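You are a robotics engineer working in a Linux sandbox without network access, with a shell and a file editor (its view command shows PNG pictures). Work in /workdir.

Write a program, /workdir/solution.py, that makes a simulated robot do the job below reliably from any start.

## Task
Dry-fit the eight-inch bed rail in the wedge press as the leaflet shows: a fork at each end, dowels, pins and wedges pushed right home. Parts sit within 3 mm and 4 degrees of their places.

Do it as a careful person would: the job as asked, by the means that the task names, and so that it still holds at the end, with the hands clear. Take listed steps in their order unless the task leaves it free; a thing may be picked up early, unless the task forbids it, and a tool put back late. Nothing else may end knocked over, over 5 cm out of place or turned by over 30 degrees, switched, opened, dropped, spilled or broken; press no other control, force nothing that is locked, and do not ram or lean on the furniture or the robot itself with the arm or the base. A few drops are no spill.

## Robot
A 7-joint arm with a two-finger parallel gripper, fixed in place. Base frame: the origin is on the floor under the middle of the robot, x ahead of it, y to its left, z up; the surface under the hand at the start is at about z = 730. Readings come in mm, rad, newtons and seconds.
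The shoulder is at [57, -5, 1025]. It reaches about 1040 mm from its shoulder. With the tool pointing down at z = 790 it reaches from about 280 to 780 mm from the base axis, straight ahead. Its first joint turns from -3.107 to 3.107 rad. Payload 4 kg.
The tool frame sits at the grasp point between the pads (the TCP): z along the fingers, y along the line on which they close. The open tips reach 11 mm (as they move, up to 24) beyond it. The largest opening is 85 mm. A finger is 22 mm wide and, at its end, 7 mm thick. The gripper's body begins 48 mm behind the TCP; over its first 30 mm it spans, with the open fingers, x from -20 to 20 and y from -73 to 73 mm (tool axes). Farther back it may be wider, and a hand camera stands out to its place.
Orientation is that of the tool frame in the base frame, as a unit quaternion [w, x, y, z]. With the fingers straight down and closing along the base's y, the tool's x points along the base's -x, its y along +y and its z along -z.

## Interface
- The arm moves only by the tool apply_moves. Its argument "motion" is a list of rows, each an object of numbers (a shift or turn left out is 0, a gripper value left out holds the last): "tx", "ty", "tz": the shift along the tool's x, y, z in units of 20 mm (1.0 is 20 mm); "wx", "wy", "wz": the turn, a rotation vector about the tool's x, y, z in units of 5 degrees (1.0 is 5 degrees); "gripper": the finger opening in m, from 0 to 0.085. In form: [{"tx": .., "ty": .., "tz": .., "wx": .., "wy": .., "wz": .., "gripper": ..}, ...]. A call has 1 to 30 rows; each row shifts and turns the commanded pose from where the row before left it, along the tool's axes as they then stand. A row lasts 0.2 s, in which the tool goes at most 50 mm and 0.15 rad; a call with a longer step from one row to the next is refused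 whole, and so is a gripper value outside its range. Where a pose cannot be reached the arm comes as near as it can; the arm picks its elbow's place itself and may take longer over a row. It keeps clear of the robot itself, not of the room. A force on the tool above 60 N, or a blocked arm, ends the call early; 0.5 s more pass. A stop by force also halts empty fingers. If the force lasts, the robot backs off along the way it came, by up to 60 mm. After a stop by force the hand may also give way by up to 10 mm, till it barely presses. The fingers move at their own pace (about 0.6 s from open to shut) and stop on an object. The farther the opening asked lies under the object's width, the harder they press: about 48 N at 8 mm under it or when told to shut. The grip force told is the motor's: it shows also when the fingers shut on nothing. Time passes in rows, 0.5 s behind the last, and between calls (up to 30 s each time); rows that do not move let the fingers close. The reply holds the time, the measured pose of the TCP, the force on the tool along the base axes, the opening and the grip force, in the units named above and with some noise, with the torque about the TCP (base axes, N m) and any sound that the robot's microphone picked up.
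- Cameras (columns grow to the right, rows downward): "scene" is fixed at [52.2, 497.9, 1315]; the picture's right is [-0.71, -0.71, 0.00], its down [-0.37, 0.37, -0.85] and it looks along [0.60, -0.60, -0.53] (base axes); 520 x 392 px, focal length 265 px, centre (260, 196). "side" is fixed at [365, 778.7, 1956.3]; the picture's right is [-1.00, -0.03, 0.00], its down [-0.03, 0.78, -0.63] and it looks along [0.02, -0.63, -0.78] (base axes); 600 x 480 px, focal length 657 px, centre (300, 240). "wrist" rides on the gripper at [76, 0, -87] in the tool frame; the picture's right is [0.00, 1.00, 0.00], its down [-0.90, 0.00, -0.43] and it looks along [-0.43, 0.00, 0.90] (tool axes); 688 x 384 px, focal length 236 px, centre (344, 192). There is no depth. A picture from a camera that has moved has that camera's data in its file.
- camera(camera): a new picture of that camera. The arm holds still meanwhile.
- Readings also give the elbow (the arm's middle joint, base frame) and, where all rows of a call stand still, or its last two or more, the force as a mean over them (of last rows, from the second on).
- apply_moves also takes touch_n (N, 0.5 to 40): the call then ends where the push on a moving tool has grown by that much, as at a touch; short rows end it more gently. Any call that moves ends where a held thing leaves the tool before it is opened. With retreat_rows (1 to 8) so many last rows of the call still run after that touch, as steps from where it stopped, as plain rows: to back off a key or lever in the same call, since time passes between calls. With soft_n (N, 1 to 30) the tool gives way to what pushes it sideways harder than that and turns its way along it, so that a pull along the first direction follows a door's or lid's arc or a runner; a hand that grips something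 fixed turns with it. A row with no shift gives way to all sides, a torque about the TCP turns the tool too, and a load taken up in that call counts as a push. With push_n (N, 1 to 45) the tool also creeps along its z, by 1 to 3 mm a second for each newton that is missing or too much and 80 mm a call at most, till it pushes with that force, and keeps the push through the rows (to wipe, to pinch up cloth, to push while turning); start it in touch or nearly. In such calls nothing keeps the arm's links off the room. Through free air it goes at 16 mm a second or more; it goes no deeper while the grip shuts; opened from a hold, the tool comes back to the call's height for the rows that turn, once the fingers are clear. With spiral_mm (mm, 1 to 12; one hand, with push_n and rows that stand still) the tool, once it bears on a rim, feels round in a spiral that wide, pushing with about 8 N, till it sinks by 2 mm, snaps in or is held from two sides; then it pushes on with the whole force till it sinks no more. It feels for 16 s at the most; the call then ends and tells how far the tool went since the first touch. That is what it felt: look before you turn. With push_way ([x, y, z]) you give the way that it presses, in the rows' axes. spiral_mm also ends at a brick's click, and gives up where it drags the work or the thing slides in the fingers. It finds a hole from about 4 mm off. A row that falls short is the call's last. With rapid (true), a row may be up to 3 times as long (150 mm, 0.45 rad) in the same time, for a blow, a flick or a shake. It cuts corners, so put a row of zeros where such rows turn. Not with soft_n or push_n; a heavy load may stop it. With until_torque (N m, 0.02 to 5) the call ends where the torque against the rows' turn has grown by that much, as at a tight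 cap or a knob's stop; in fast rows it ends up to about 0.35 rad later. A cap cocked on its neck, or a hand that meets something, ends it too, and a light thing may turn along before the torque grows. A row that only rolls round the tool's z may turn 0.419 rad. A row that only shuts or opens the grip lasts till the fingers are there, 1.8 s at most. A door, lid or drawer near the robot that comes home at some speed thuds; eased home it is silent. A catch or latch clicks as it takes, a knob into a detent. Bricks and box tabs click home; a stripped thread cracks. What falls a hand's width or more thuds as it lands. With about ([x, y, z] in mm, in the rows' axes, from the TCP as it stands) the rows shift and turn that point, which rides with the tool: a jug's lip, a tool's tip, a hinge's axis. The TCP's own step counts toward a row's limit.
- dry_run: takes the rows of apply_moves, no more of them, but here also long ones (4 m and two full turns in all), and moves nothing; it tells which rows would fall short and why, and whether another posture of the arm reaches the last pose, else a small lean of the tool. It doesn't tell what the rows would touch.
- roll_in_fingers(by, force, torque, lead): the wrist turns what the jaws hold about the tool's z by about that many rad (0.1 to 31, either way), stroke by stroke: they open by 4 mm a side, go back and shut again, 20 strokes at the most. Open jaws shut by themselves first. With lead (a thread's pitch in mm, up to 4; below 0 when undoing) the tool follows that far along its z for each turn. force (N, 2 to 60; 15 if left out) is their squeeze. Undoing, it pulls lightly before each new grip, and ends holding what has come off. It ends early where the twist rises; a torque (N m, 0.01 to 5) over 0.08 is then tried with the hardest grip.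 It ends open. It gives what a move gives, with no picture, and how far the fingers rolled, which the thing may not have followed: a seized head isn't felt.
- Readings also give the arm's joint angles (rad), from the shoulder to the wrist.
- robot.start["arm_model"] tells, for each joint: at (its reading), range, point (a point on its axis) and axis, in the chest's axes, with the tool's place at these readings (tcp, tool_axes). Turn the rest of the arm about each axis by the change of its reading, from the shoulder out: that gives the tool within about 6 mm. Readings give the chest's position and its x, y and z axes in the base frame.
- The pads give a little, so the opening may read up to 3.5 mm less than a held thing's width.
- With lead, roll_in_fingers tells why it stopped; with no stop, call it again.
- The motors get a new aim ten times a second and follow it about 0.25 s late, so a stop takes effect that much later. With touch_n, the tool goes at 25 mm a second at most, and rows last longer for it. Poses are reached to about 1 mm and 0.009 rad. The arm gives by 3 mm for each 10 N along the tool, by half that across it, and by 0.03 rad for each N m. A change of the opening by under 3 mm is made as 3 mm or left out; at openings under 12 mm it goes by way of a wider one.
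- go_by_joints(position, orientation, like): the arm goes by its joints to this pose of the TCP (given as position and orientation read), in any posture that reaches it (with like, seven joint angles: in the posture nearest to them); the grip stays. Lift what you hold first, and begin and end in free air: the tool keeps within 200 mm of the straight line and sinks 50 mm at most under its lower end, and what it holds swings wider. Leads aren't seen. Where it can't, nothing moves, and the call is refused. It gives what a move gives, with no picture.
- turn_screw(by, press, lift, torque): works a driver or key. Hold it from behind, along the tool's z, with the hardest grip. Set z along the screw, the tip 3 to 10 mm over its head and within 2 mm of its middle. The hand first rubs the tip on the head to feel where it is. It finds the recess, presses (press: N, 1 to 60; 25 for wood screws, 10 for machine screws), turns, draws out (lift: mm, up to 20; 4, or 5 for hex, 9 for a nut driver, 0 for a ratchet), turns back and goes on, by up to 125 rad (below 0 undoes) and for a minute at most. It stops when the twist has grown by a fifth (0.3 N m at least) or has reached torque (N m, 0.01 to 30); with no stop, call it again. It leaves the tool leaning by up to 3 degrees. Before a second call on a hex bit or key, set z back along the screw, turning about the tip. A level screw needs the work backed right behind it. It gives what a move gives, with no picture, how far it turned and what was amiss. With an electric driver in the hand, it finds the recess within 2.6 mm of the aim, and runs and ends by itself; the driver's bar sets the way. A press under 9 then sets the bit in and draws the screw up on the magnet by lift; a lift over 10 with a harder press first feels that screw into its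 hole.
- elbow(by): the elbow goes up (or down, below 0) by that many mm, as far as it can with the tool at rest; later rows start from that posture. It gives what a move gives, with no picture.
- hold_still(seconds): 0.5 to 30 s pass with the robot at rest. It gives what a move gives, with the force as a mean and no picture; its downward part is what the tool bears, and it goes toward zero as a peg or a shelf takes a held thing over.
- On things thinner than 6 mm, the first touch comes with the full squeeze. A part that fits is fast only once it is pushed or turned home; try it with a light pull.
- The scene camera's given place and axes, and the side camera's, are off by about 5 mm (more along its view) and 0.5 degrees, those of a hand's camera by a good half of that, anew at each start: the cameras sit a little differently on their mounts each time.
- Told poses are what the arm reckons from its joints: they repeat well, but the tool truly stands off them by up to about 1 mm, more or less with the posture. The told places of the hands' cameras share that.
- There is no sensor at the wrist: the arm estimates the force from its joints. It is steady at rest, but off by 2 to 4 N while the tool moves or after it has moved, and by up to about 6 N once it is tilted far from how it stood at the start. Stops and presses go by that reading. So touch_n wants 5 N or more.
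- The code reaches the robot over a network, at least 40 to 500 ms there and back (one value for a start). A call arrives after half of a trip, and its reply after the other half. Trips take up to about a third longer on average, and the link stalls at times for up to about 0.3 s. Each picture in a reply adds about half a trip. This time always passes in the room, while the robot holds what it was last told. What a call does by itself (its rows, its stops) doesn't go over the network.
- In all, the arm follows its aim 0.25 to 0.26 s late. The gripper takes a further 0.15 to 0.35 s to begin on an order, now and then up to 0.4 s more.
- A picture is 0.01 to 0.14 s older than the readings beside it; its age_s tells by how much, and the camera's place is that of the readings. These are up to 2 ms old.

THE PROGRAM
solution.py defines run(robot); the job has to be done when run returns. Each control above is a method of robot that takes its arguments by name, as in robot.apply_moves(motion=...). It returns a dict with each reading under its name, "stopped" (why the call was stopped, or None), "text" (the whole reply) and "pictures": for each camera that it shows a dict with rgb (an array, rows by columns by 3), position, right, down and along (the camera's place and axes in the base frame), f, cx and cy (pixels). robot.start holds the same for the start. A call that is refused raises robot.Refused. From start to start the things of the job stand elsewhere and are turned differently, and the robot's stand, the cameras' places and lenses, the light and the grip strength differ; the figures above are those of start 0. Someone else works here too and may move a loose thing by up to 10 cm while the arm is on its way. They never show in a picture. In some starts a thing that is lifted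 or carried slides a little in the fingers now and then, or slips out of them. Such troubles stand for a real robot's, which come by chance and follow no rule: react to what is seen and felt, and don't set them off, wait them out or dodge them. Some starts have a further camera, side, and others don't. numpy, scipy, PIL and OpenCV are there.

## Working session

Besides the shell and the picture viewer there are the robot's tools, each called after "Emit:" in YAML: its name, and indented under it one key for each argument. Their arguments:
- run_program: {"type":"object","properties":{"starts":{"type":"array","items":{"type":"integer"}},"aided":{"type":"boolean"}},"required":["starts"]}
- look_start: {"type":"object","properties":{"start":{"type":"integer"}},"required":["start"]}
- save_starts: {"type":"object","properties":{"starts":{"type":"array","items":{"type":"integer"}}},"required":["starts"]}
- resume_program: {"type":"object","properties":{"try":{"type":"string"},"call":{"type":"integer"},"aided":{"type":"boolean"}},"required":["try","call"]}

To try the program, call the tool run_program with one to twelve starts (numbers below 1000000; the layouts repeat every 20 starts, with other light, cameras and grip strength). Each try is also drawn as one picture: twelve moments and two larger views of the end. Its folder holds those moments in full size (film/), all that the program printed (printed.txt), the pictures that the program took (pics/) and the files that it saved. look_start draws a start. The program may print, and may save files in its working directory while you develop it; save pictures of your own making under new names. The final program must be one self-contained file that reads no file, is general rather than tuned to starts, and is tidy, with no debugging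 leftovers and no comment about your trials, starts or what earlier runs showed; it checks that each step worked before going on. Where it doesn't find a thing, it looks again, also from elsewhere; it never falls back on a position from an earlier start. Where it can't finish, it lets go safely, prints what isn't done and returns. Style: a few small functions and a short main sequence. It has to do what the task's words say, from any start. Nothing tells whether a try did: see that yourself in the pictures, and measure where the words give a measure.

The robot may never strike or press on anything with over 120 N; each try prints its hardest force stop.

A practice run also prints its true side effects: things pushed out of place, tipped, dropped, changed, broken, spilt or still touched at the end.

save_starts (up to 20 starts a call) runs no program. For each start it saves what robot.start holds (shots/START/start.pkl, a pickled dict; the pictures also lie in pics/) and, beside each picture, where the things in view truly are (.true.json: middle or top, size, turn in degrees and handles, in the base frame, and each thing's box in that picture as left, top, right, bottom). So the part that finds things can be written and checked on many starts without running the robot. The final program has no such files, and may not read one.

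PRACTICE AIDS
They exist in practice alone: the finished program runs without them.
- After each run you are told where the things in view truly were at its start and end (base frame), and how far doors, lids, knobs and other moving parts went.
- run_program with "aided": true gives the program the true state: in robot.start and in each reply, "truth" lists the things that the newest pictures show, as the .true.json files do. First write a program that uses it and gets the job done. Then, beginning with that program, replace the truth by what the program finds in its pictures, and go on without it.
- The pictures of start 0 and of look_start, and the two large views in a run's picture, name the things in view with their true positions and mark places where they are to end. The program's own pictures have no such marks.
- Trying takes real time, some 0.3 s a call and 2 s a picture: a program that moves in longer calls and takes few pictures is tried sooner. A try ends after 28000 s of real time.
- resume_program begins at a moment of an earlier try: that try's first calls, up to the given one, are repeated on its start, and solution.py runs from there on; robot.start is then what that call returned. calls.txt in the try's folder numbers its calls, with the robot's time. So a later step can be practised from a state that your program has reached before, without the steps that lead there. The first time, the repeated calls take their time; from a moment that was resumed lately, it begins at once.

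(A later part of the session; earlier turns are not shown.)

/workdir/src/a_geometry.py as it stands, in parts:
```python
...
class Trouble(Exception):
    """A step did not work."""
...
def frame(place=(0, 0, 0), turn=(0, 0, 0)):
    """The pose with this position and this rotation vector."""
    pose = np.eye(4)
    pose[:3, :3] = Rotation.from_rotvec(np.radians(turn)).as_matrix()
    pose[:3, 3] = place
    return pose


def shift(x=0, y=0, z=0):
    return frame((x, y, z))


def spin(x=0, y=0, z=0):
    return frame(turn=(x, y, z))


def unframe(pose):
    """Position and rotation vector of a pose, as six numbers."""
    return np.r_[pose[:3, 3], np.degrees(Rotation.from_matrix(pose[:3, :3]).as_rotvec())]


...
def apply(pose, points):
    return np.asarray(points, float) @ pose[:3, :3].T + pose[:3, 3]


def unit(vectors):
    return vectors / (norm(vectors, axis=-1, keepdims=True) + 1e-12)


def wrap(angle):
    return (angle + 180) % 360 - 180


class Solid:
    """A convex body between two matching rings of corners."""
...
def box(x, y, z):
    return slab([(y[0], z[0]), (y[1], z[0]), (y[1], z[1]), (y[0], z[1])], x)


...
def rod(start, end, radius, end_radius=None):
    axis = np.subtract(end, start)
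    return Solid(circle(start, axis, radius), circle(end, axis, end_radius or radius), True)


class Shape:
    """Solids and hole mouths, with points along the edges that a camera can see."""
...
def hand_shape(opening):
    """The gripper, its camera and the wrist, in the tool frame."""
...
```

```bash
cd /workdir; cat > src/b_parts.py <<'E'

# ---------------------------------------------------------------- the parts
# Frames have z up and x along the press. The press's y points to the robot.

POST_X, POST_INNER, POST_OUTER, POST_FRONT, POST_TOP = 173.1, 158.2, 188.0, 30.2, 295.0
BASE_TOP, BLOCK_TOP, PIN_Z, FORK_X = 18.0, 55.5, 273.6, 128.0
WIDE, NARROW, FORK_SLOT, FORK_HEIGHT, BATTEN_HEIGHT = 133.0, 70.0, 90.0, 104.0, 22.0
DOWEL_HOLES = (-120, 120, -72, 72, -24, 24)
BOTH = (1, -1)

PRESS = Shape(
    [box((-200, 200), (-55, 55), (0, BASE_TOP))]
    + [box((a * 55.4, a * 104.7), (b * 10.5, b * 39.8), (BASE_TOP, BLOCK_TOP)) for a in BOTH for b in BOTH]
    + [box((a * POST_INNER, a * POST_OUTER), (b * 10.3, b * POST_FRONT), (BASE_TOP, POST_TOP))
       for a in BOTH for b in BOTH]
    + [box((a * 151.8, a * POST_OUTER), (-10.3, 10.3), (BASE_TOP, 57)) for a in BOTH],
    [((a * POST_X, b * y, PIN_Z), (0, b * side, 0), 5.4)
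     for a in BOTH for b in BOTH for y, side in ((POST_FRONT, 1), (10.3, -1))])
WIDE_BOARD = Shape([box((-150, 150), (-10, 10), (0, WIDE))], [((x, 0, WIDE), (0, 0, 1), 4.9) for x in DOWEL_HOLES])
NARROW_BOARD = Shape([box((-150, 150), (-10, 10), (0, NARROW))])
BATTEN = Shape([box((-156.8, 156.8), (-16, 16), (0, BATTEN_HEIGHT))]
               + [box((a * 156.8, a * 218), (-9.4, 9.4), (0, BATTEN_HEIGHT)) for a in BOTH])
FORK = Shape([box((-15, 15), (-23, 23), (FORK_SLOT, FORK_HEIGHT))]
             + [box((-15, 15), (b * 10.5, b * 23), (0, FORK_SLOT)) for b in BOTH], spacing=1.5)
WEDGE = Shape([box((0, 24.5), (-16, 16), (0, 20)),
               Solid(*[[(-66.3, y, 0), (0, y, 0), (0, y, 12), (-66.3, y, 6)] for y in (-8.8, 8.8)])], spacing=1.5)
PIN = Shape([rod((0, 0, 0), (22, 0, 0), 11), rod((0, 0, 0), (-71, 0, 0), 5), rod((-71, 0, 0), (-74, 0, 0), 5, 3)],
            spacing=1.5)
DOWEL = Shape([rod((0, 0, 2), (0, 0, 42), 5), rod((0, 0, 2), (0, 0, 0), 5, 4), rod((0, 0, 42), (0, 0, 44), 5, 4)],
              spacing=1.5)
DOWEL_BLOCK = Shape([box((-60, 60), (-38, 38), (0, 18))])
PIN_CRADLE = Shape([box((-45, 45), (-24, 24), (0, 26))])
ROBOT_COLUMN = Shape([rod((60, 0, 600), (60, 0, 1120), 65)], spacing=50)


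class Thing:
    """A part or a fixture. While it is held, grip is its pose in the tool frame."""

    def __init__(self, name, shape, colour=None, rests=(np.eye(4),), pose=None):
        self.name, self.shape, self.colour, self.rests = name, shape, colour, rests
        self.pose, self.grip = pose, None

    def pose_at(self, tool):
        return self.pose if self.grip is None else tool @ self.grip

    def distance(self, points):
        """A lower bound of the points' distance from the thing, up to 60 mm."""
        local, corners = apply(inv(self.pose), points), self.shape.corners
        near = np.all((local > corners.min(0) - 60) & (local < corners.max(0) + 60), 1)
        result = np.full(len(local), 60.0)
        result[near] = np.minimum(self.shape.distance(local[near]), 60)
        return result

E
cat > src/c_arm.py <<'E'

# ---------------------------------------------------------------- the arm

SHOULDER, UPPER_ARM, FOREARM, WRIST = np.array([60.0, 0.0, 1025.0]), 420.8, 314.4, 309.5
FINGERS_DOWN = spin(x=180)


def bearing(place):
    return np.degrees(np.arctan2(place[1] - SHOULDER[1], place[0] - SHOULDER[0]))


def tool_pose(place, yaw, tilt=0, lean=0):
    """Fingers down with the camera on the side of yaw, then tipped toward that side by tilt."""
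    return frame(place, (0, 0, yaw)) @ FINGERS_DOWN @ spin(lean, tilt)


def tool_angles(tool):
    """The yaw, tilt and lean of a tool pose, with the yaw unwrapped as the last joint turns."""
    x, y, z, w = Rotation.from_matrix((tool @ FINGERS_DOWN)[:3, :3]).as_quat()
    yaw = np.degrees(2 * np.arctan2(z, w))
    lean, tilt, _ = unframe(FINGERS_DOWN @ spin(z=-yaw) @ tool)[3:]
    return np.array([bearing(tool[:3, 3]) + wrap(yaw - bearing(tool[:3, 3])), tilt, lean])


def forearm(tool):
    """Elbow and wrist for this tool pose, or None if the joints don't reach it with ease."""
    to_wrist = tool[:3, 3] - WRIST * tool[:3, 2] - SHOULDER
    span = norm(to_wrist)
    if not 256 < span < 726 or norm(to_wrist[:2]) < 150:
        return None
    across = unit(np.cross((0, 0, 1), to_wrist))
    along = (span ** 2 + UPPER_ARM ** 2 - FOREARM ** 2) / (2 * span)
    elbow = unit(to_wrist) * along + np.cross(unit(to_wrist), across) * np.sqrt(UPPER_ARM ** 2 - along ** 2)
    lower = unit(to_wrist - elbow)
    hinge = np.cross(lower, tool[:3, 2])
    roll = np.degrees(np.arctan2(hinge @ tool[:3, 0], -hinge @ tool[:3, 1]))
    if hinge @ across < 0.12 or lower @ tool[:3, 2] < -0.39 or abs(roll) > 165:
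        return None
    return SHOULDER + elbow, SHOULDER + to_wrist


def between(start, end, step, turn):
    """Tool poses after start up to end, at most step mm and turn degrees apart."""
    a, b = [np.r_[pose[:3, 3], tool_angles(pose)] for pose in (start, end)]
    n = int(np.ceil(max(norm((b - a)[:3]) / step, norm((b - a)[3:]) / turn, 1e-3)))
    return [tool_pose(v[:3], *v[3:]) for v in np.linspace(a, b, n + 1)[1:]]


class Arm:
    """Moves the tool through poses, and keeps track of the pose that it was last told."""

    def __init__(self, robot):
        self.robot = robot
        self.reading = robot.start
        self.aim = self.tool

    @property
    def tool(self):
        pose = frame(self.reading["position"])
        pose[:3, :3] = Rotation.from_quat(np.roll(self.reading["orientation"], -1)).as_matrix()
        return pose

    @property
    def opening(self):
        return self.reading["opening"]

    @property
    def force(self):
        return np.array(self.reading["wrist_force"])

    def follow(self, poses, **options):
        """Go through the poses, one a row. Tells whether the arm came through without a stop."""
        for first in range(0, len(poses), 30):
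            rows = []
            for pose in poses[first:first + 30]:
                row = np.round(unframe(inv(self.aim) @ pose) / (20, 20, 20, 5, 5, 5), 2)
                rows.append(dict(zip(("tx", "ty", "tz", "wx", "wy", "wz"), row.tolist())))
                self.aim = self.aim @ frame(row[:3] * 20, row[3:] * 5)
            self.reading = self.robot.apply_moves(motion=rows, **options)
            if self.reading["stopped"]:
                self.aim = self.tool
                return False
        return True

    def move(self, *goals, step=30, turn=6.5, **options):
        """Go to the goals on straight lines."""
        legs = zip((self.aim,) + goals, goals)
        return self.follow([pose for a, b in legs for pose in between(a, b, step, turn)], **options)

    def glide(self, *goals, **options):
        """Go through free air, and learn from where the tool arrives."""
        if not self.move(*goals, **options):
            raise Trouble(f"the arm was stopped on its way: {self.reading['stopped']}")
        miss = unframe(inv(self.aim) @ self.tool)
        trust = 0.35 if norm(miss[:3]) < 1.5 and norm(miss[3:]) < 0.7 else 1
        self.aim = self.aim @ frame(miss[:3] * trust, miss[3:] * trust)

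    def set_fingers(self, opening):
        self.reading = self.robot.apply_moves(motion=[{"gripper": float(np.clip(opening, 0, 85)) / 1000}])

E
cat > dev.py <<'E'
import pickle,json,time,os
np.set_printoptions(precision=2,suppress=True,linewidth=200)
def true_press(things):
    b=[t for t in things if t['name']=='wide cherry board'][0]
    return frame((b['centre'][0],b['centre'][1],730),(0,0,b['yaw']+90))@shift(-361.2,-22,0)
E
cat > t1.py <<'E'
def run(robot):
    a=Arm(robot); P=true_press(robot.start['truth'] if isinstance(robot.start['truth'],list) else robot.start['truth']['things']) if 0 else None
    for s in range(20):
        if np.allclose(pickle.load(open(f'/workdir/shots/{s}/start.pkl','rb'))['pictures']['side']['position'],robot.start['pictures']['side']['position'],atol=30):
            P=true_press(json.load(open(f'/workdir/shots/{s}/pics/000_side.true.json'))['things']); break
    yaw=unframe(P)[5]; out=[]
    def shot(T):
        ok=forearm(T) is not None; a.glide(T); out.append((robot.camera(camera='wrist')['pictures']['wrist'],a.reading)); e=unframe(inv(T)@a.tool)
        if not ok or norm(e[:3])>1.2 or norm(e[3:])>.5: print(len(out),ok,e,a.reading['joint angles'])
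    for b in (-80,-40,0,40):
        shot(tool_pose(apply(frame(SHOULDER,(0,0,b)),(380,0,105)),b-90,15))
    for x,y,z,d,t in [(330,40,380,0,20),(130,0,370,0,0),(-130,0,370,0,0),(-130,0,370,180,20),(-380,60,330,180,10),(0,60,370,-90,0),(130,0,370,180,0)]:
        p=apply(P,(x,y,z))-SHOULDER; r=norm(p[:2]); p[:2]*=np.clip(r,330,560)/r
        shot(tool_pose(p+SHOULDER,yaw+d,t))
    pickle.dump(out,open('views.pkl','wb'))
E
cat src/a_geometry.py src/b_parts.py src/c_arm.py dev.py t1.py > solution.py; python3 -c "
exec(open('solution.py').read())
T=tool_pose((400,-200,900),170,20,-7); print(tool_angles(T),forearm(T),forearm(tool_pose((445,-60,920),90,-30)),[len(s.points) for s in (PRESS,PIN,DOWEL,FORK,WEDGE)],len(hand_shape(20).skin))"
```

```text
[-190.   20.   -7.] (array([ 273.2 , -124.11, 1365.9 ]), array([ 497.57, -254.73, 1188.57])) (array([ 227.6 ,   41.25, 1408.77]), array([ 445.  ,   94.75, 1188.03])) [3964, 1680, 744, 800, 425] 1173
```

Emit:
run_program:
  starts: [0,1,2,3,4,5,6,7,8,9]

```text
start 0: the program ran to its end; ended at 43 s after 22 calls; force stops 0; side effects: none; picture: runs/008_start0/film.png
truly, at the start (base frame, mm): wide cherry board middle [445.0, 296.0, 805.0], turned 0.0 degrees; narrow cherry board middle [445.0, 224.0, 773.0], turned 0.0 degrees; shouldered batten middle [268.0, -85.0, 741.0], turned -90.0 degrees; walnut fork middle [396.0, -468.0, 782.0], turned 128.0 degrees; steel pin middle [445.0, -344.0, 755.0], turned -90.0 degrees; red wedge middle [371.0, -20.0, 740.0], turned 98.0 degrees; walnut fork middle [484.0, -497.0, 782.0], turned -67.0 degrees; steel pin middle [445.0, -397.0, 755.0], turned -90.0 degrees; red wedge middle [361.0, -191.0, 740.0], turned -109.0 degrees; fluted dowel middle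 [298.0, -346.0, 756.0], turned -90.0 degrees; fluted dowel middle [298.0, -390.0, 756.0], turned -90.0 degrees; fluted dowel middle [298.0, -434.0, 756.0], turned -90.0 degrees; fluted dowel middle [342.0, -346.0, 756.0], turned -90.0 degrees; fluted dowel middle [342.0, -390.0, 756.0], turned -90.0 degrees; fluted dowel middle [342.0, -434.0, 756.0], turned -90.0 degrees
truly, at the end (base frame, mm): wide cherry board middle [445.0, 296.0, 805.0], turned 0.0 degrees; narrow cherry board middle [445.0, 224.0, 773.0], turned 0.0 degrees; shouldered batten middle [268.0, -85.0, 741.0], turned -90.0 degrees; walnut fork middle [396.0, -468.0, 782.0], turned 128.0 degrees; steel pin middle [445.0, -344.0, 755.0], turned -90.0 degrees; red wedge middle [371.0, -20.0, 740.0], turned 98.0 degrees; walnut fork middle [484.0, -497.0, 782.0], turned -67.0 degrees; steel pin middle [445.0, -397.0, 755.0], turned -90.0 degrees; red wedge middle [361.0, -191.0, 740.0], turned -109.0 degrees; fluted dowel middle [298.0, -346.0, 756.0], turned -90.0 degrees; fluted dowel middle [298.0, -390.0, 756.0], turned -90.0 degrees; fluted dowel middle [298.0, -434.0, 756.0], turned -90.0 degrees; fluted dowel middle [342.0, -346.0, 756.0], turned -90.0 degrees; fluted dowel middle [342.0, -390.0, 756.0], turned -90.0 degrees; fluted dowel middle [342.0, -434.0, 756.0], turned -90.0 degrees
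3 True [ 1.09  0.    1.33 -0.02 -0.05  0.16] [0.094, 0.182, -0.133, 1.426, 0.279, 1.595, -1.799]
5 True [ 1.2  -0.9  -0.09 -0.15  0.03 -0.11] [-0.049, 0.258, -0.607, 1.461, -0.159, 1.288, 1.073]

start 1: the program ran to its end; ended at 38 s after 22 calls; force stops 0; side effects: none; picture: runs/008_start1/film.png
truly, at the start (base frame, mm): wide cherry board middle [595.0, -35.0, 805.0], turned -45.0 degrees; narrow cherry board middle [550.0, -210.0, 765.0], turned -94.0 degrees; shouldered batten middle [288.0, -117.0, 741.0], turned 54.0 degrees; walnut fork middle [39.0, -556.0, 782.0], turned -158.0 degrees; steel pin middle [143.0, -487.0, 755.0], turned -135.0 degrees; red wedge middle [347.0, -180.0, 740.0], turned 53.0 degrees; walnut fork middle [108.0, -610.0, 782.0], turned -133.0 degrees; steel pin middle [105.0, -524.0, 755.0], turned -135.0 degrees; red wedge middle [266.0, -278.0, 740.0], turned 47.0 degrees; fluted dowel middle [37.0, -385.0, 756.0], turned -135.0 degrees; fluted dowel middle [6.0, -416.0, 756.0], turned -135.0 degrees; fluted dowel middle [-25.0, -447.0, 756.0], turned -135.0 degrees; fluted dowel middle [68.0, -416.0, 756.0], turned -135.0 degrees; fluted dowel middle [37.0, -447.0, 756.0], turned -135.0 degrees; fluted dowel middle [6.0, -478.0, 756.0], turned -135.0 degrees
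truly, at the end (base frame, mm): wide cherry board middle [595.0, -35.0, 805.0], turned -45.0 degrees; narrow cherry board middle [550.0, -210.0, 765.0], turned -94.0 degrees; shouldered batten middle [288.0, -117.0, 741.0], turned 54.0 degrees; walnut fork middle [39.0, -556.0, 782.0], turned -158.0 degrees; steel pin middle [143.0, -487.0, 755.0], turned -135.0 degrees; red wedge middle [347.0, -180.0, 740.0], turned 53.0 degrees; walnut fork middle [108.0, -610.0, 782.0], turned -133.0 degrees; steel pin middle [105.0, -524.0, 755.0], turned -135.0 degrees; red wedge middle [266.0, -278.0, 740.0], turned 47.0 degrees; fluted dowel middle [37.0, -385.0, 756.0], turned -135.0 degrees; fluted dowel middle [6.0, -416.0, 756.0], turned -135.0 degrees; fluted dowel middle [-25.0, -447.0, 756.0], turned -135.0 degrees; fluted dowel middle [68.0, -416.0, 756.0], turned -135.0 degrees; fluted dowel middle [37.0, -447.0, 756.0], turned -135.0 degrees; fluted dowel middle [6.0, -478.0, 756.0], turned -135.0 degrees
6 True [ 0.26 -0.22  1.2   0.15 -0.06  0.08] [-1.211, 0.777, -1.621, 1.283, 0.803, 1.815, 0.593]

start 2: the program ran to its end; ended at 35 s after 22 calls; force stops 0; side effects: none; picture: runs/008_start2/film.png
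truly, at the start (base frame, mm): wide cherry board middle [701.0, -70.0, 805.0], turned -45.0 degrees; narrow cherry board middle [650.0, -121.0, 773.0], turned -45.0 degrees; shouldered batten middle [349.0, -193.0, 741.0], turned -135.0 degrees; walnut fork middle [106.0, -602.0, 782.0], turned -115.0 degrees; steel pin middle [249.0, -522.0, 755.0], turned -135.0 degrees; red wedge middle [463.0, -169.0, 740.0], turned 25.0 degrees; walnut fork middle [176.0, -664.0, 782.0], turned -133.0 degrees; steel pin middle [211.0, -560.0, 755.0], turned -135.0 degrees; red wedge middle [277.0, -351.0, 740.0], turned -140.0 degrees; fluted dowel middle [143.0, -420.0, 756.0], turned -135.0 degrees; fluted dowel middle [112.0, -451.0, 756.0], turned -135.0 degrees; fluted dowel middle [81.0, -482.0, 756.0], turned -135.0 degrees; fluted dowel middle [174.0, -451.0, 756.0], turned -135.0 degrees; fluted dowel middle [143.0, -482.0, 756.0], turned -135.0 degrees; fluted dowel middle [112.0, -513.0, 756.0], turned -135.0 degrees
truly, at the end (base frame, mm): wide cherry board middle [701.0, -70.0, 805.0], turned -45.0 degrees; narrow cherry board middle [650.0, -121.0, 773.0], turned -45.0 degrees; shouldered batten middle [349.0, -193.0, 741.0], turned -135.0 degrees; walnut fork middle [106.0, -602.0, 782.0], turned -115.0 degrees; steel pin middle [249.0, -522.0, 755.0], turned -135.0 degrees; red wedge middle [463.0, -169.0, 740.0], turned 25.0 degrees; walnut fork middle [176.0, -664.0, 782.0], turned -133.0 degrees; steel pin middle [211.0, -560.0, 755.0], turned -135.0 degrees; red wedge middle [277.0, -351.0, 740.0], turned -140.0 degrees; fluted dowel middle [143.0, -420.0, 756.0], turned -135.0 degrees; fluted dowel middle [112.0, -451.0, 756.0], turned -135.0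 degrees; fluted dowel middle [81.0, -482.0, 756.0], turned -135.0 degrees; fluted dowel middle [174.0, -451.0, 756.0], turned -135.0 degrees; fluted dowel middle [143.0, -482.0, 756.0], turned -135.0 degrees; fluted dowel middle [112.0, -513.0, 756.0], turned -135.0 degrees

start 3: the program ran to its end; ended at 39 s after 22 calls; force stops 0; side effects: none; picture: runs/008_start3/film.png
truly, at the start (base frame, mm): wide cherry board middle [630.0, -141.0, 805.0], turned -45.0 degrees; narrow cherry board middle [579.0, -192.0, 773.0], turned -45.0 degrees; shouldered batten middle [277.0, -270.0, 741.0], turned -136.0 degrees; walnut fork middle [46.0, -688.0, 782.0], turned -125.0 degrees; steel pin middle [178.0, -593.0, 755.0], turned -135.0 degrees; red wedge middle [384.0, -250.0, 740.0], turned -133.0 degrees; walnut fork middle [102.0, -740.0, 782.0], turned -138.0 degrees; steel pin middle [140.0, -630.0, 755.0], turned -135.0 degrees; red wedge middle [188.0, -504.0, 740.0], turned 114.0 degrees; fluted dowel middle [72.0, -491.0, 756.0], turned -135.0 degrees; fluted dowel middle [41.0, -522.0, 756.0], turned -135.0 degrees; fluted dowel middle [10.0, -553.0, 756.0], turned -135.0 degrees; fluted dowel middle [103.0, -522.0, 756.0], turned -135.0 degrees; fluted dowel middle [72.0, -553.0, 756.0], turned -135.0 degrees; fluted dowel middle [41.0, -584.0, 756.0], turned -135.0 degrees
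truly, at the end (base frame, mm): wide cherry board middle [630.0, -141.0, 805.0], turned -45.0 degrees; narrow cherry board middle [579.0, -192.0, 773.0], turned -45.0 degrees; shouldered batten middle [277.0, -270.0, 741.0], turned -136.0 degrees; walnut fork middle [46.0, -688.0, 782.0], turned -125.0 degrees; steel pin middle [178.0, -593.0, 755.0], turned -135.0 degrees; red wedge middle [384.0, -250.0, 740.0], turned -133.0 degrees; walnut fork middle [102.0, -740.0, 782.0], turned -138.0 degrees; steel pin middle [140.0, -630.0, 755.0], turned -135.0 degrees; red wedge middle [188.0, -504.0, 740.0], turned 114.0 degrees; fluted dowel middle [72.0, -491.0, 756.0], turned -135.0 degrees; fluted dowel middle [41.0, -522.0, 756.0], turned -135.0 degrees; fluted dowel middle [10.0, -553.0, 756.0], turned -135.0 degrees; fluted dowel middle [103.0, -522.0, 756.0], turned -135.0 degrees; fluted dowel middle [72.0, -553.0, 756.0], turned -135.0 degrees; fluted dowel middle [41.0, -584.0, 756.0], turned -135.0 degrees
11 True [ 0.24 -0.56  1.4   0.06  0.15  0.08] [-0.443, 0.552, 0.428, 0.969, -0.216, 1.66, -1.564]

start 4: the program ran to its end; ended at 37 s after 22 calls; force stops 0; side effects: none; picture: runs/008_start4/film.png
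truly, at the start (base frame, mm): wide cherry board middle [595.0, -35.0, 805.0], turned -45.0 degrees; narrow cherry board middle [544.0, -85.0, 773.0], turned -45.0 degrees; shouldered batten middle [239.0, -193.0, 741.0], turned -132.0 degrees; walnut fork middle [-15.0, -549.0, 782.0], turned -111.0 degrees; steel pin middle [143.0, -487.0, 755.0], turned -135.0 degrees; red wedge middle [341.0, -177.0, 740.0], turned 45.0 degrees; walnut fork middle [36.0, -594.0, 782.0], turned -147.0 degrees; steel pin middle [105.0, -524.0, 755.0], turned -135.0 degrees; red wedge middle [261.0, -263.0, 740.0], turned -130.0 degrees; fluted dowel middle [37.0, -385.0, 756.0], turned -135.0 degrees; fluted dowel middle [6.0, -416.0, 756.0], turned -135.0 degrees; fluted dowel middle [-25.0, -447.0, 756.0], turned -135.0 degrees; fluted dowel middle [68.0, -416.0, 756.0], turned -135.0 degrees; fluted dowel middle [37.0, -447.0, 756.0], turned -135.0 degrees; fluted dowel middle [6.0, -478.0, 756.0], turned -135.0 degrees
truly, at the end (base frame, mm): wide cherry board middle [595.0, -35.0, 805.0], turned -45.0 degrees; narrow cherry board middle [544.0, -85.0, 773.0], turned -45.0 degrees; shouldered batten middle [239.0, -193.0, 741.0], turned -132.0 degrees; walnut fork middle [-15.0, -549.0, 782.0], turned -111.0 degrees; steel pin middle [143.0, -487.0, 755.0], turned -135.0 degrees; red wedge middle [341.0, -177.0, 740.0], turned 45.0 degrees; walnut fork middle [36.0, -594.0, 782.0], turned -147.0 degrees; steel pin middle [105.0, -524.0, 755.0], turned -135.0 degrees; red wedge middle [261.0, -263.0, 740.0], turned -130.0 degrees; fluted dowel middle [37.0, -385.0, 756.0], turned -135.0 degrees; fluted dowel middle [6.0, -416.0, 756.0], turned -135.0 degrees; fluted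 dowel middle [-25.0, -447.0, 756.0], turned -135.0 degrees; fluted dowel middle [68.0, -416.0, 756.0], turned -135.0 degrees; fluted dowel middle [37.0, -447.0, 756.0], turned -135.0 degrees
4 True [-1.41  0.81 -0.59  0.26 -0.04  0.01] [0.227, 0.281, -0.929, 1.408, 0.464, 1.669, -1.998]
7 True [-0.17  0.56 -1.1   0.02  0.26 -0.28] [-1.66, 0.463, -0.934, 1.269, 0.363, 1.585, 1.574]

start 5: the program ran to its end; ended at 44 s after 22 calls; force stops 0; side effects: none; picture: runs/008_start5/film.png
truly, at the start (base frame, mm): wide cherry board middle [665.0, -35.0, 805.0], turned -45.0 degrees; narrow cherry board middle [614.0, -85.0, 773.0], turned -45.0 degrees; shouldered batten middle [260.0, -201.0, 741.0], turned 48.0 degrees; walnut fork middle [87.0, -546.0, 782.0], turned -117.0 degrees; steel pin middle [213.0, -487.0, 755.0], turned -135.0 degrees; red wedge middle [408.0, -157.0, 740.0], turned 38.0 degrees; walnut fork middle [160.0, -616.0, 782.0], turned -124.0 degrees; steel pin middle [176.0, -524.0, 755.0], turned -135.0 degrees; red wedge middle [325.0, -258.0, 740.0], turned -136.0 degrees; fluted dowel middle [108.0, -385.0, 756.0], turned -135.0 degrees; fluted dowel middle [76.0, -416.0, 756.0], turned -135.0 degrees; fluted dowel middle [45.0, -447.0, 756.0], turned -135.0 degrees; fluted dowel middle [139.0, -416.0, 756.0], turned -135.0 degrees; fluted dowel middle [108.0, -447.0, 756.0], turned -135.0 degrees; fluted dowel middle [76.0, -478.0, 756.0], turned -135.0 degrees
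truly, at the end (base frame, mm): wide cherry board middle [665.0, -35.0, 805.0], turned -45.0 degrees; narrow cherry board middle [614.0, -85.0, 773.0], turned -45.0 degrees; shouldered batten middle [260.0, -201.0, 741.0], turned 48.0 degrees; walnut fork middle [87.0, -546.0, 782.0], turned -117.0 degrees; steel pin middle [213.0, -487.0, 755.0], turned -135.0 degrees; red wedge middle [408.0, -157.0, 740.0], turned 38.0 degrees; walnut fork middle [160.0, -616.0, 782.0], turned -124.0 degrees; steel pin middle [176.0, -524.0, 755.0], turned -135.0 degrees; red wedge middle [325.0, -258.0, 740.0], turned -136.0 degrees; fluted dowel middle [108.0, -385.0, 756.0], turned -135.0 degrees; fluted dowel middle [76.0, -416.0, 756.0], turned -135.0 degrees; fluted dowel middle [45.0, -447.0, 756.0], turned -135.0 degrees; fluted dowel middle [139.0, -416.0, 756.0], turned -135.0 degrees; fluted dowel middle [108.0, -447.0, 756.0], turned -135.0 degrees; fluted dowel middle [76.0, -478.0, 756.0], turned -135.0 degrees
4 True [ 1.36  0.13  0.36  0.05  0.06 -0.02] [0.419, 0.225, -0.625, 1.412, 0.38, 1.632, -1.904]
5 True [ 0.98 -0.16 -1.88 -0.03  0.19  0.1 ] [-0.586, 0.524, -0.648, 1.108, 0.049, 1.356, 0.826]

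start 6: the program ran to its end; ended at 50 s after 23 calls; force stops 0; side effects: none; picture: runs/008_start6/film.png
truly, at the start (base frame, mm): wide cherry board middle [495.0, 396.0, 805.0], turned 0.0 degrees; narrow cherry board middle [495.0, 324.0, 773.0], turned 0.0 degrees; shouldered batten middle [319.0, 33.0, 741.0], turned -91.0 degrees; walnut fork middle [366.0, -391.0, 782.0], turned -94.0 degrees; steel pin middle [495.0, -243.0, 755.0], turned -90.0 degrees; red wedge middle [410.0, 23.0, 740.0], turned 91.0 degrees; walnut fork middle [485.0, -386.0, 782.0], turned -72.0 degrees; steel pin middle [495.0, -297.0, 755.0], turned -90.0 degrees; red wedge middle [403.0, -130.0, 740.0], turned -125.0 degrees; fluted dowel middle [348.0, -246.0, 756.0], turned -90.0 degrees; fluted dowel middle [348.0, -290.0, 756.0], turned -90.0 degrees; fluted dowel middle [348.0, -334.0, 756.0], turned -90.0 degrees; fluted dowel middle [392.0, -246.0, 756.0], turned -90.0 degrees; fluted dowel middle [392.0, -290.0, 756.0], turned -90.0 degrees; fluted dowel middle [392.0, -334.0, 756.0], turned -90.0 degrees
truly, at the end (base frame, mm): wide cherry board middle [495.0, 396.0, 805.0], turned 0.0 degrees; narrow cherry board middle [495.0, 324.0, 773.0], turned 0.0 degrees; shouldered batten middle [319.0, 33.0, 741.0], turned -91.0 degrees; walnut fork middle [366.0, -391.0, 782.0], turned -94.0 degrees; steel pin middle [495.0, -243.0, 755.0], turned -90.0 degrees; red wedge middle [410.0, 23.0, 740.0], turned 91.0 degrees; walnut fork middle [485.0, -386.0, 782.0], turned -72.0 degrees; steel pin middle [495.0, -297.0, 755.0], turned -90.0 degrees; red wedge middle [403.0, -130.0, 740.0], turned -125.0 degrees; fluted dowel middle [348.0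, -246.0, 756.0], turned -90.0 degrees; fluted dowel middle [348.0, -290.0, 756.0], turned -90.0 degrees; fluted dowel middle [348.0, -334.0, 756.0], turned -90.0 degrees; fluted dowel middle [392.0, -246.0, 756.0], turned -90.0 degrees; fluted dowel middle [392.0, -290.0, 756.0], turned -90.0 degrees; fluted dowel middle [392.0, -334.0, 756.0], turned -90.0 degrees
4 True [-0.61  0.2  -1.61  0.09 -0.09  0.14] [0.044, 0.464, -1.386, 1.395, 0.665, 1.806, -2.213]
5 True [ 0.21 -1.3   0.29  0.23  0.03 -0.37] [0.03, 1.059, -1.96, 1.131, 1.136, 1.761, 0.188]
10 True [ 0.   -1.1   0.8  -0.23  0.   -0.  ] [-0.709, 0.433, -1.232, 1.429, 0.41, 1.562, -0.497]
11 True [-0.2  -0.9   0.9   0.08 -0.24  0.32] [-0.054, 0.511, -0.731, 1.133, 0.332, 1.607, -2.173]

start 7: the program ran to its end; ended at 48 s after 23 calls; force stops 0; side effects: none; picture: runs/008_start7/film.png
truly, at the start (base frame, mm): wide cherry board middle [445.0, 346.0, 805.0], turned 0.0 degrees; narrow cherry board middle [445.0, 274.0, 773.0], turned 0.0 degrees; shouldered batten middle [289.0, -13.0, 741.0], turned -86.0 degrees; walnut fork middle [404.0, -446.0, 782.0], turned -108.0 degrees; steel pin middle [445.0, -294.0, 755.0], turned -90.0 degrees; red wedge middle [378.0, 71.0, 740.0], turned 123.0 degrees; walnut fork middle [474.0, -461.0, 782.0], turned -102.0 degrees; steel pin middle [445.0, -347.0, 755.0], turned -90.0 degrees; red wedge middle [360.0, -153.0, 740.0], turned -82.0 degrees; fluted dowel middle [298.0, -296.0, 756.0], turned -90.0 degrees; fluted dowel middle [298.0, -340.0, 756.0], turned -90.0 degrees; fluted dowel middle [298.0, -384.0, 756.0], turned -90.0 degrees; fluted dowel middle [342.0, -296.0, 756.0], turned -90.0 degrees; fluted dowel middle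 [342.0, -340.0, 756.0], turned -90.0 degrees; fluted dowel middle [342.0, -384.0, 756.0], turned -90.0 degrees
truly, at the end (base frame, mm): wide cherry board middle [445.0, 346.0, 805.0], turned 0.0 degrees; narrow cherry board middle [445.0, 274.0, 773.0], turned 0.0 degrees; shouldered batten middle [289.0, -13.0, 741.0], turned -86.0 degrees; walnut fork middle [404.0, -446.0, 782.0], turned -108.0 degrees; steel pin middle [445.0, -294.0, 755.0], turned -90.0 degrees; red wedge middle [378.0, 71.0, 740.0], turned 123.0 degrees; walnut fork middle [474.0, -461.0, 782.0], turned -102.0 degrees; steel pin middle [445.0, -347.0, 755.0], turned -90.0 degrees; red wedge middle [360.0, -153.0, 740.0], turned -82.0 degrees; fluted dowel middle [298.0, -296.0, 756.0], turned -90.0 degrees; fluted dowel middle [298.0, -340.0, 756.0], turned -90.0 degrees; fluted dowel middle [298.0, -384.0, 756.0], turned -90.0 degrees; fluted dowel middle [342.0, -296.0, 756.0], turned -90.0 degrees; fluted dowel middle [342.0, -340.0, 756.0], turned -90.0 degrees; fluted dowel middle [342.0, -384.0, 756.0], turned -90.0 degrees
3 True [-1.08  0.2   0.95 -0.07  0.37 -0.09] [0.421, 0.176, 0.264, 1.436, 0.218, 1.581, -1.733]

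start 8: the program ran to its end; ended at 34 s after 22 calls; force stops 0; side effects: none; picture: runs/008_start8/film.png
truly, at the start (base frame, mm): wide cherry board middle [545.0, 246.0, 805.0], turned 0.0 degrees; narrow cherry board middle [545.0, 174.0, 773.0], turned 0.0 degrees; shouldered batten middle [381.0, -96.0, 741.0], turned -90.0 degrees; walnut fork middle [447.0, -551.0, 782.0], turned -108.0 degrees; steel pin middle [545.0, -394.0, 755.0], turned -90.0 degrees; red wedge middle [456.0, 62.0, 740.0], turned -101.0 degrees; walnut fork middle [569.0, -538.0, 782.0], turned -118.0 degrees; steel pin middle [545.0, -447.0, 755.0], turned -90.0 degrees; red wedge middle [459.0, -183.0, 740.0], turned -79.0 degrees; fluted dowel middle [398.0, -396.0, 756.0], turned -90.0 degrees; fluted dowel middle [398.0, -440.0, 756.0], turned -90.0 degrees; fluted dowel middle [398.0, -484.0, 756.0], turned -90.0 degrees; fluted dowel middle [442.0, -396.0, 756.0], turned -90.0 degrees; fluted dowel middle [442.0, -440.0, 756.0], turned -90.0 degrees; fluted dowel middle [442.0, -484.0, 756.0], turned -90.0 degrees
truly, at the end (base frame, mm): wide cherry board middle [545.0, 246.0, 805.0], turned 0.0 degrees; narrow cherry board middle [545.0, 174.0, 773.0], turned 0.0 degrees; shouldered batten middle [381.0, -96.0, 741.0], turned -90.0 degrees; walnut fork middle [447.0, -551.0, 782.0], turned -108.0 degrees; steel pin middle [545.0, -394.0, 755.0], turned -90.0 degrees; red wedge middle [456.0, 62.0, 740.0], turned -101.0 degrees; walnut fork middle [569.0, -538.0, 782.0], turned -118.0 degrees; steel pin middle [545.0, -447.0, 755.0], turned -90.0 degrees; red wedge middle [459.0, -183.0, 740.0], turned -79.0 degrees; fluted dowel middle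 [398.0, -396.0, 756.0], turned -90.0 degrees; fluted dowel middle [398.0, -440.0, 756.0], turned -90.0 degrees; fluted dowel middle [398.0, -484.0, 756.0], turned -90.0 degrees; fluted dowel middle [442.0, -396.0, 756.0], turned -90.0 degrees; fluted dowel middle [442.0, -440.0, 756.0], turned -90.0 degrees; fluted dowel middle [442.0, -484.0, 756.0], turned -90.0 degrees
6 True [-1.3  -0.9  -0.8  -0.08  0.24 -0.  ] [-0.51, 0.794, -1.412, 1.037, 0.817, 1.831, 1.004]
8 True [-0.75 -0.26 -0.91 -0.16  0.2  -0.03] [-0.579, 0.595, -0.653, 1.031, 0.702, 1.602, -1.527]
9 True [-1.3   0.13 -0.64  0.15  0.06  0.09] [-1.131, 0.606, -0.719, 1.126, 0.539, 1.452, -1.091]

start 9: the program ran to its end; ended at 36 s after 22 calls; force stops 0; side effects: none; picture: runs/008_start9/film.png
truly, at the start (base frame, mm): wide cherry board middle [595.0, -105.0, 805.0], turned -45.0 degrees; narrow cherry board middle [658.0, -99.0, 765.0], turned -46.0 degrees; shouldered batten middle [252.0, -243.0, 741.0], turned -140.0 degrees; walnut fork middle [60.0, -612.0, 782.0], turned -140.0 degrees; steel pin middle [143.0, -557.0, 755.0], turned -135.0 degrees; red wedge middle [339.0, -252.0, 740.0], turned 43.0 degrees; walnut fork middle [6.0, -641.0, 782.0], turned -158.0 degrees; steel pin middle [105.0, -595.0, 755.0], turned -135.0 degrees; red wedge middle [219.0, -378.0, 740.0], turned -140.0 degrees; fluted dowel middle [37.0, -455.0, 756.0], turned -135.0 degrees; fluted dowel middle [6.0, -486.0, 756.0], turned -135.0 degrees; fluted dowel middle [-25.0, -518.0, 756.0], turned -135.0 degrees; fluted dowel middle [68.0, -486.0, 756.0], turned -135.0 degrees; fluted dowel middle [37.0, -518.0, 756.0], turned -135.0 degrees; fluted dowel middle [6.0, -549.0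, 756.0], turned -135.0 degrees
truly, at the end (base frame, mm): wide cherry board middle [595.0, -105.0, 805.0], turned -45.0 degrees; narrow cherry board middle [658.0, -99.0, 765.0], turned -46.0 degrees; shouldered batten middle [252.0, -243.0, 741.0], turned -140.0 degrees; walnut fork middle [60.0, -612.0, 782.0], turned -140.0 degrees; steel pin middle [143.0, -557.0, 755.0], turned -135.0 degrees; red wedge middle [339.0, -252.0, 740.0], turned 43.0 degrees; walnut fork middle [6.0, -641.0, 782.0], turned -158.0 degrees; steel pin middle [105.0, -595.0, 755.0], turned -135.0 degrees; red wedge middle [219.0, -378.0, 740.0], turned -140.0 degrees; fluted dowel middle [68.0, -486.0, 756.0], turned -135.0 degrees
5 True [ 1.21 -0.03  0.44  0.31  0.18 -0.36] [-0.958, 0.529, -0.97, 1.227, 0.159, 1.368, 0.883]
7 True [-0.8  -0.08 -1.3  -0.09  0.21 -0.03] [-1.552, 0.597, -0.819, 1.021, 0.421, 1.674, 1.663]
8 True [-0.53 -0.2  -0.73  0.16  0.18  0.5 ] [-1.052, 0.415, -0.162, 1.223, 0.417, 1.47, -1.492]
10 True [-0.61 -1.57  0.8  -0.26 -0.02 -0.23] [-1.354, 0.305, -0.616, 1.382, 0.182, 1.508, -0.033]
11 True [ 0.87 -1.05 -0.2  -0.06 -0.15  0.08] [-0.826, 0.429, -0.316, 1.157, 0.126, 1.574, -1.822]
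```

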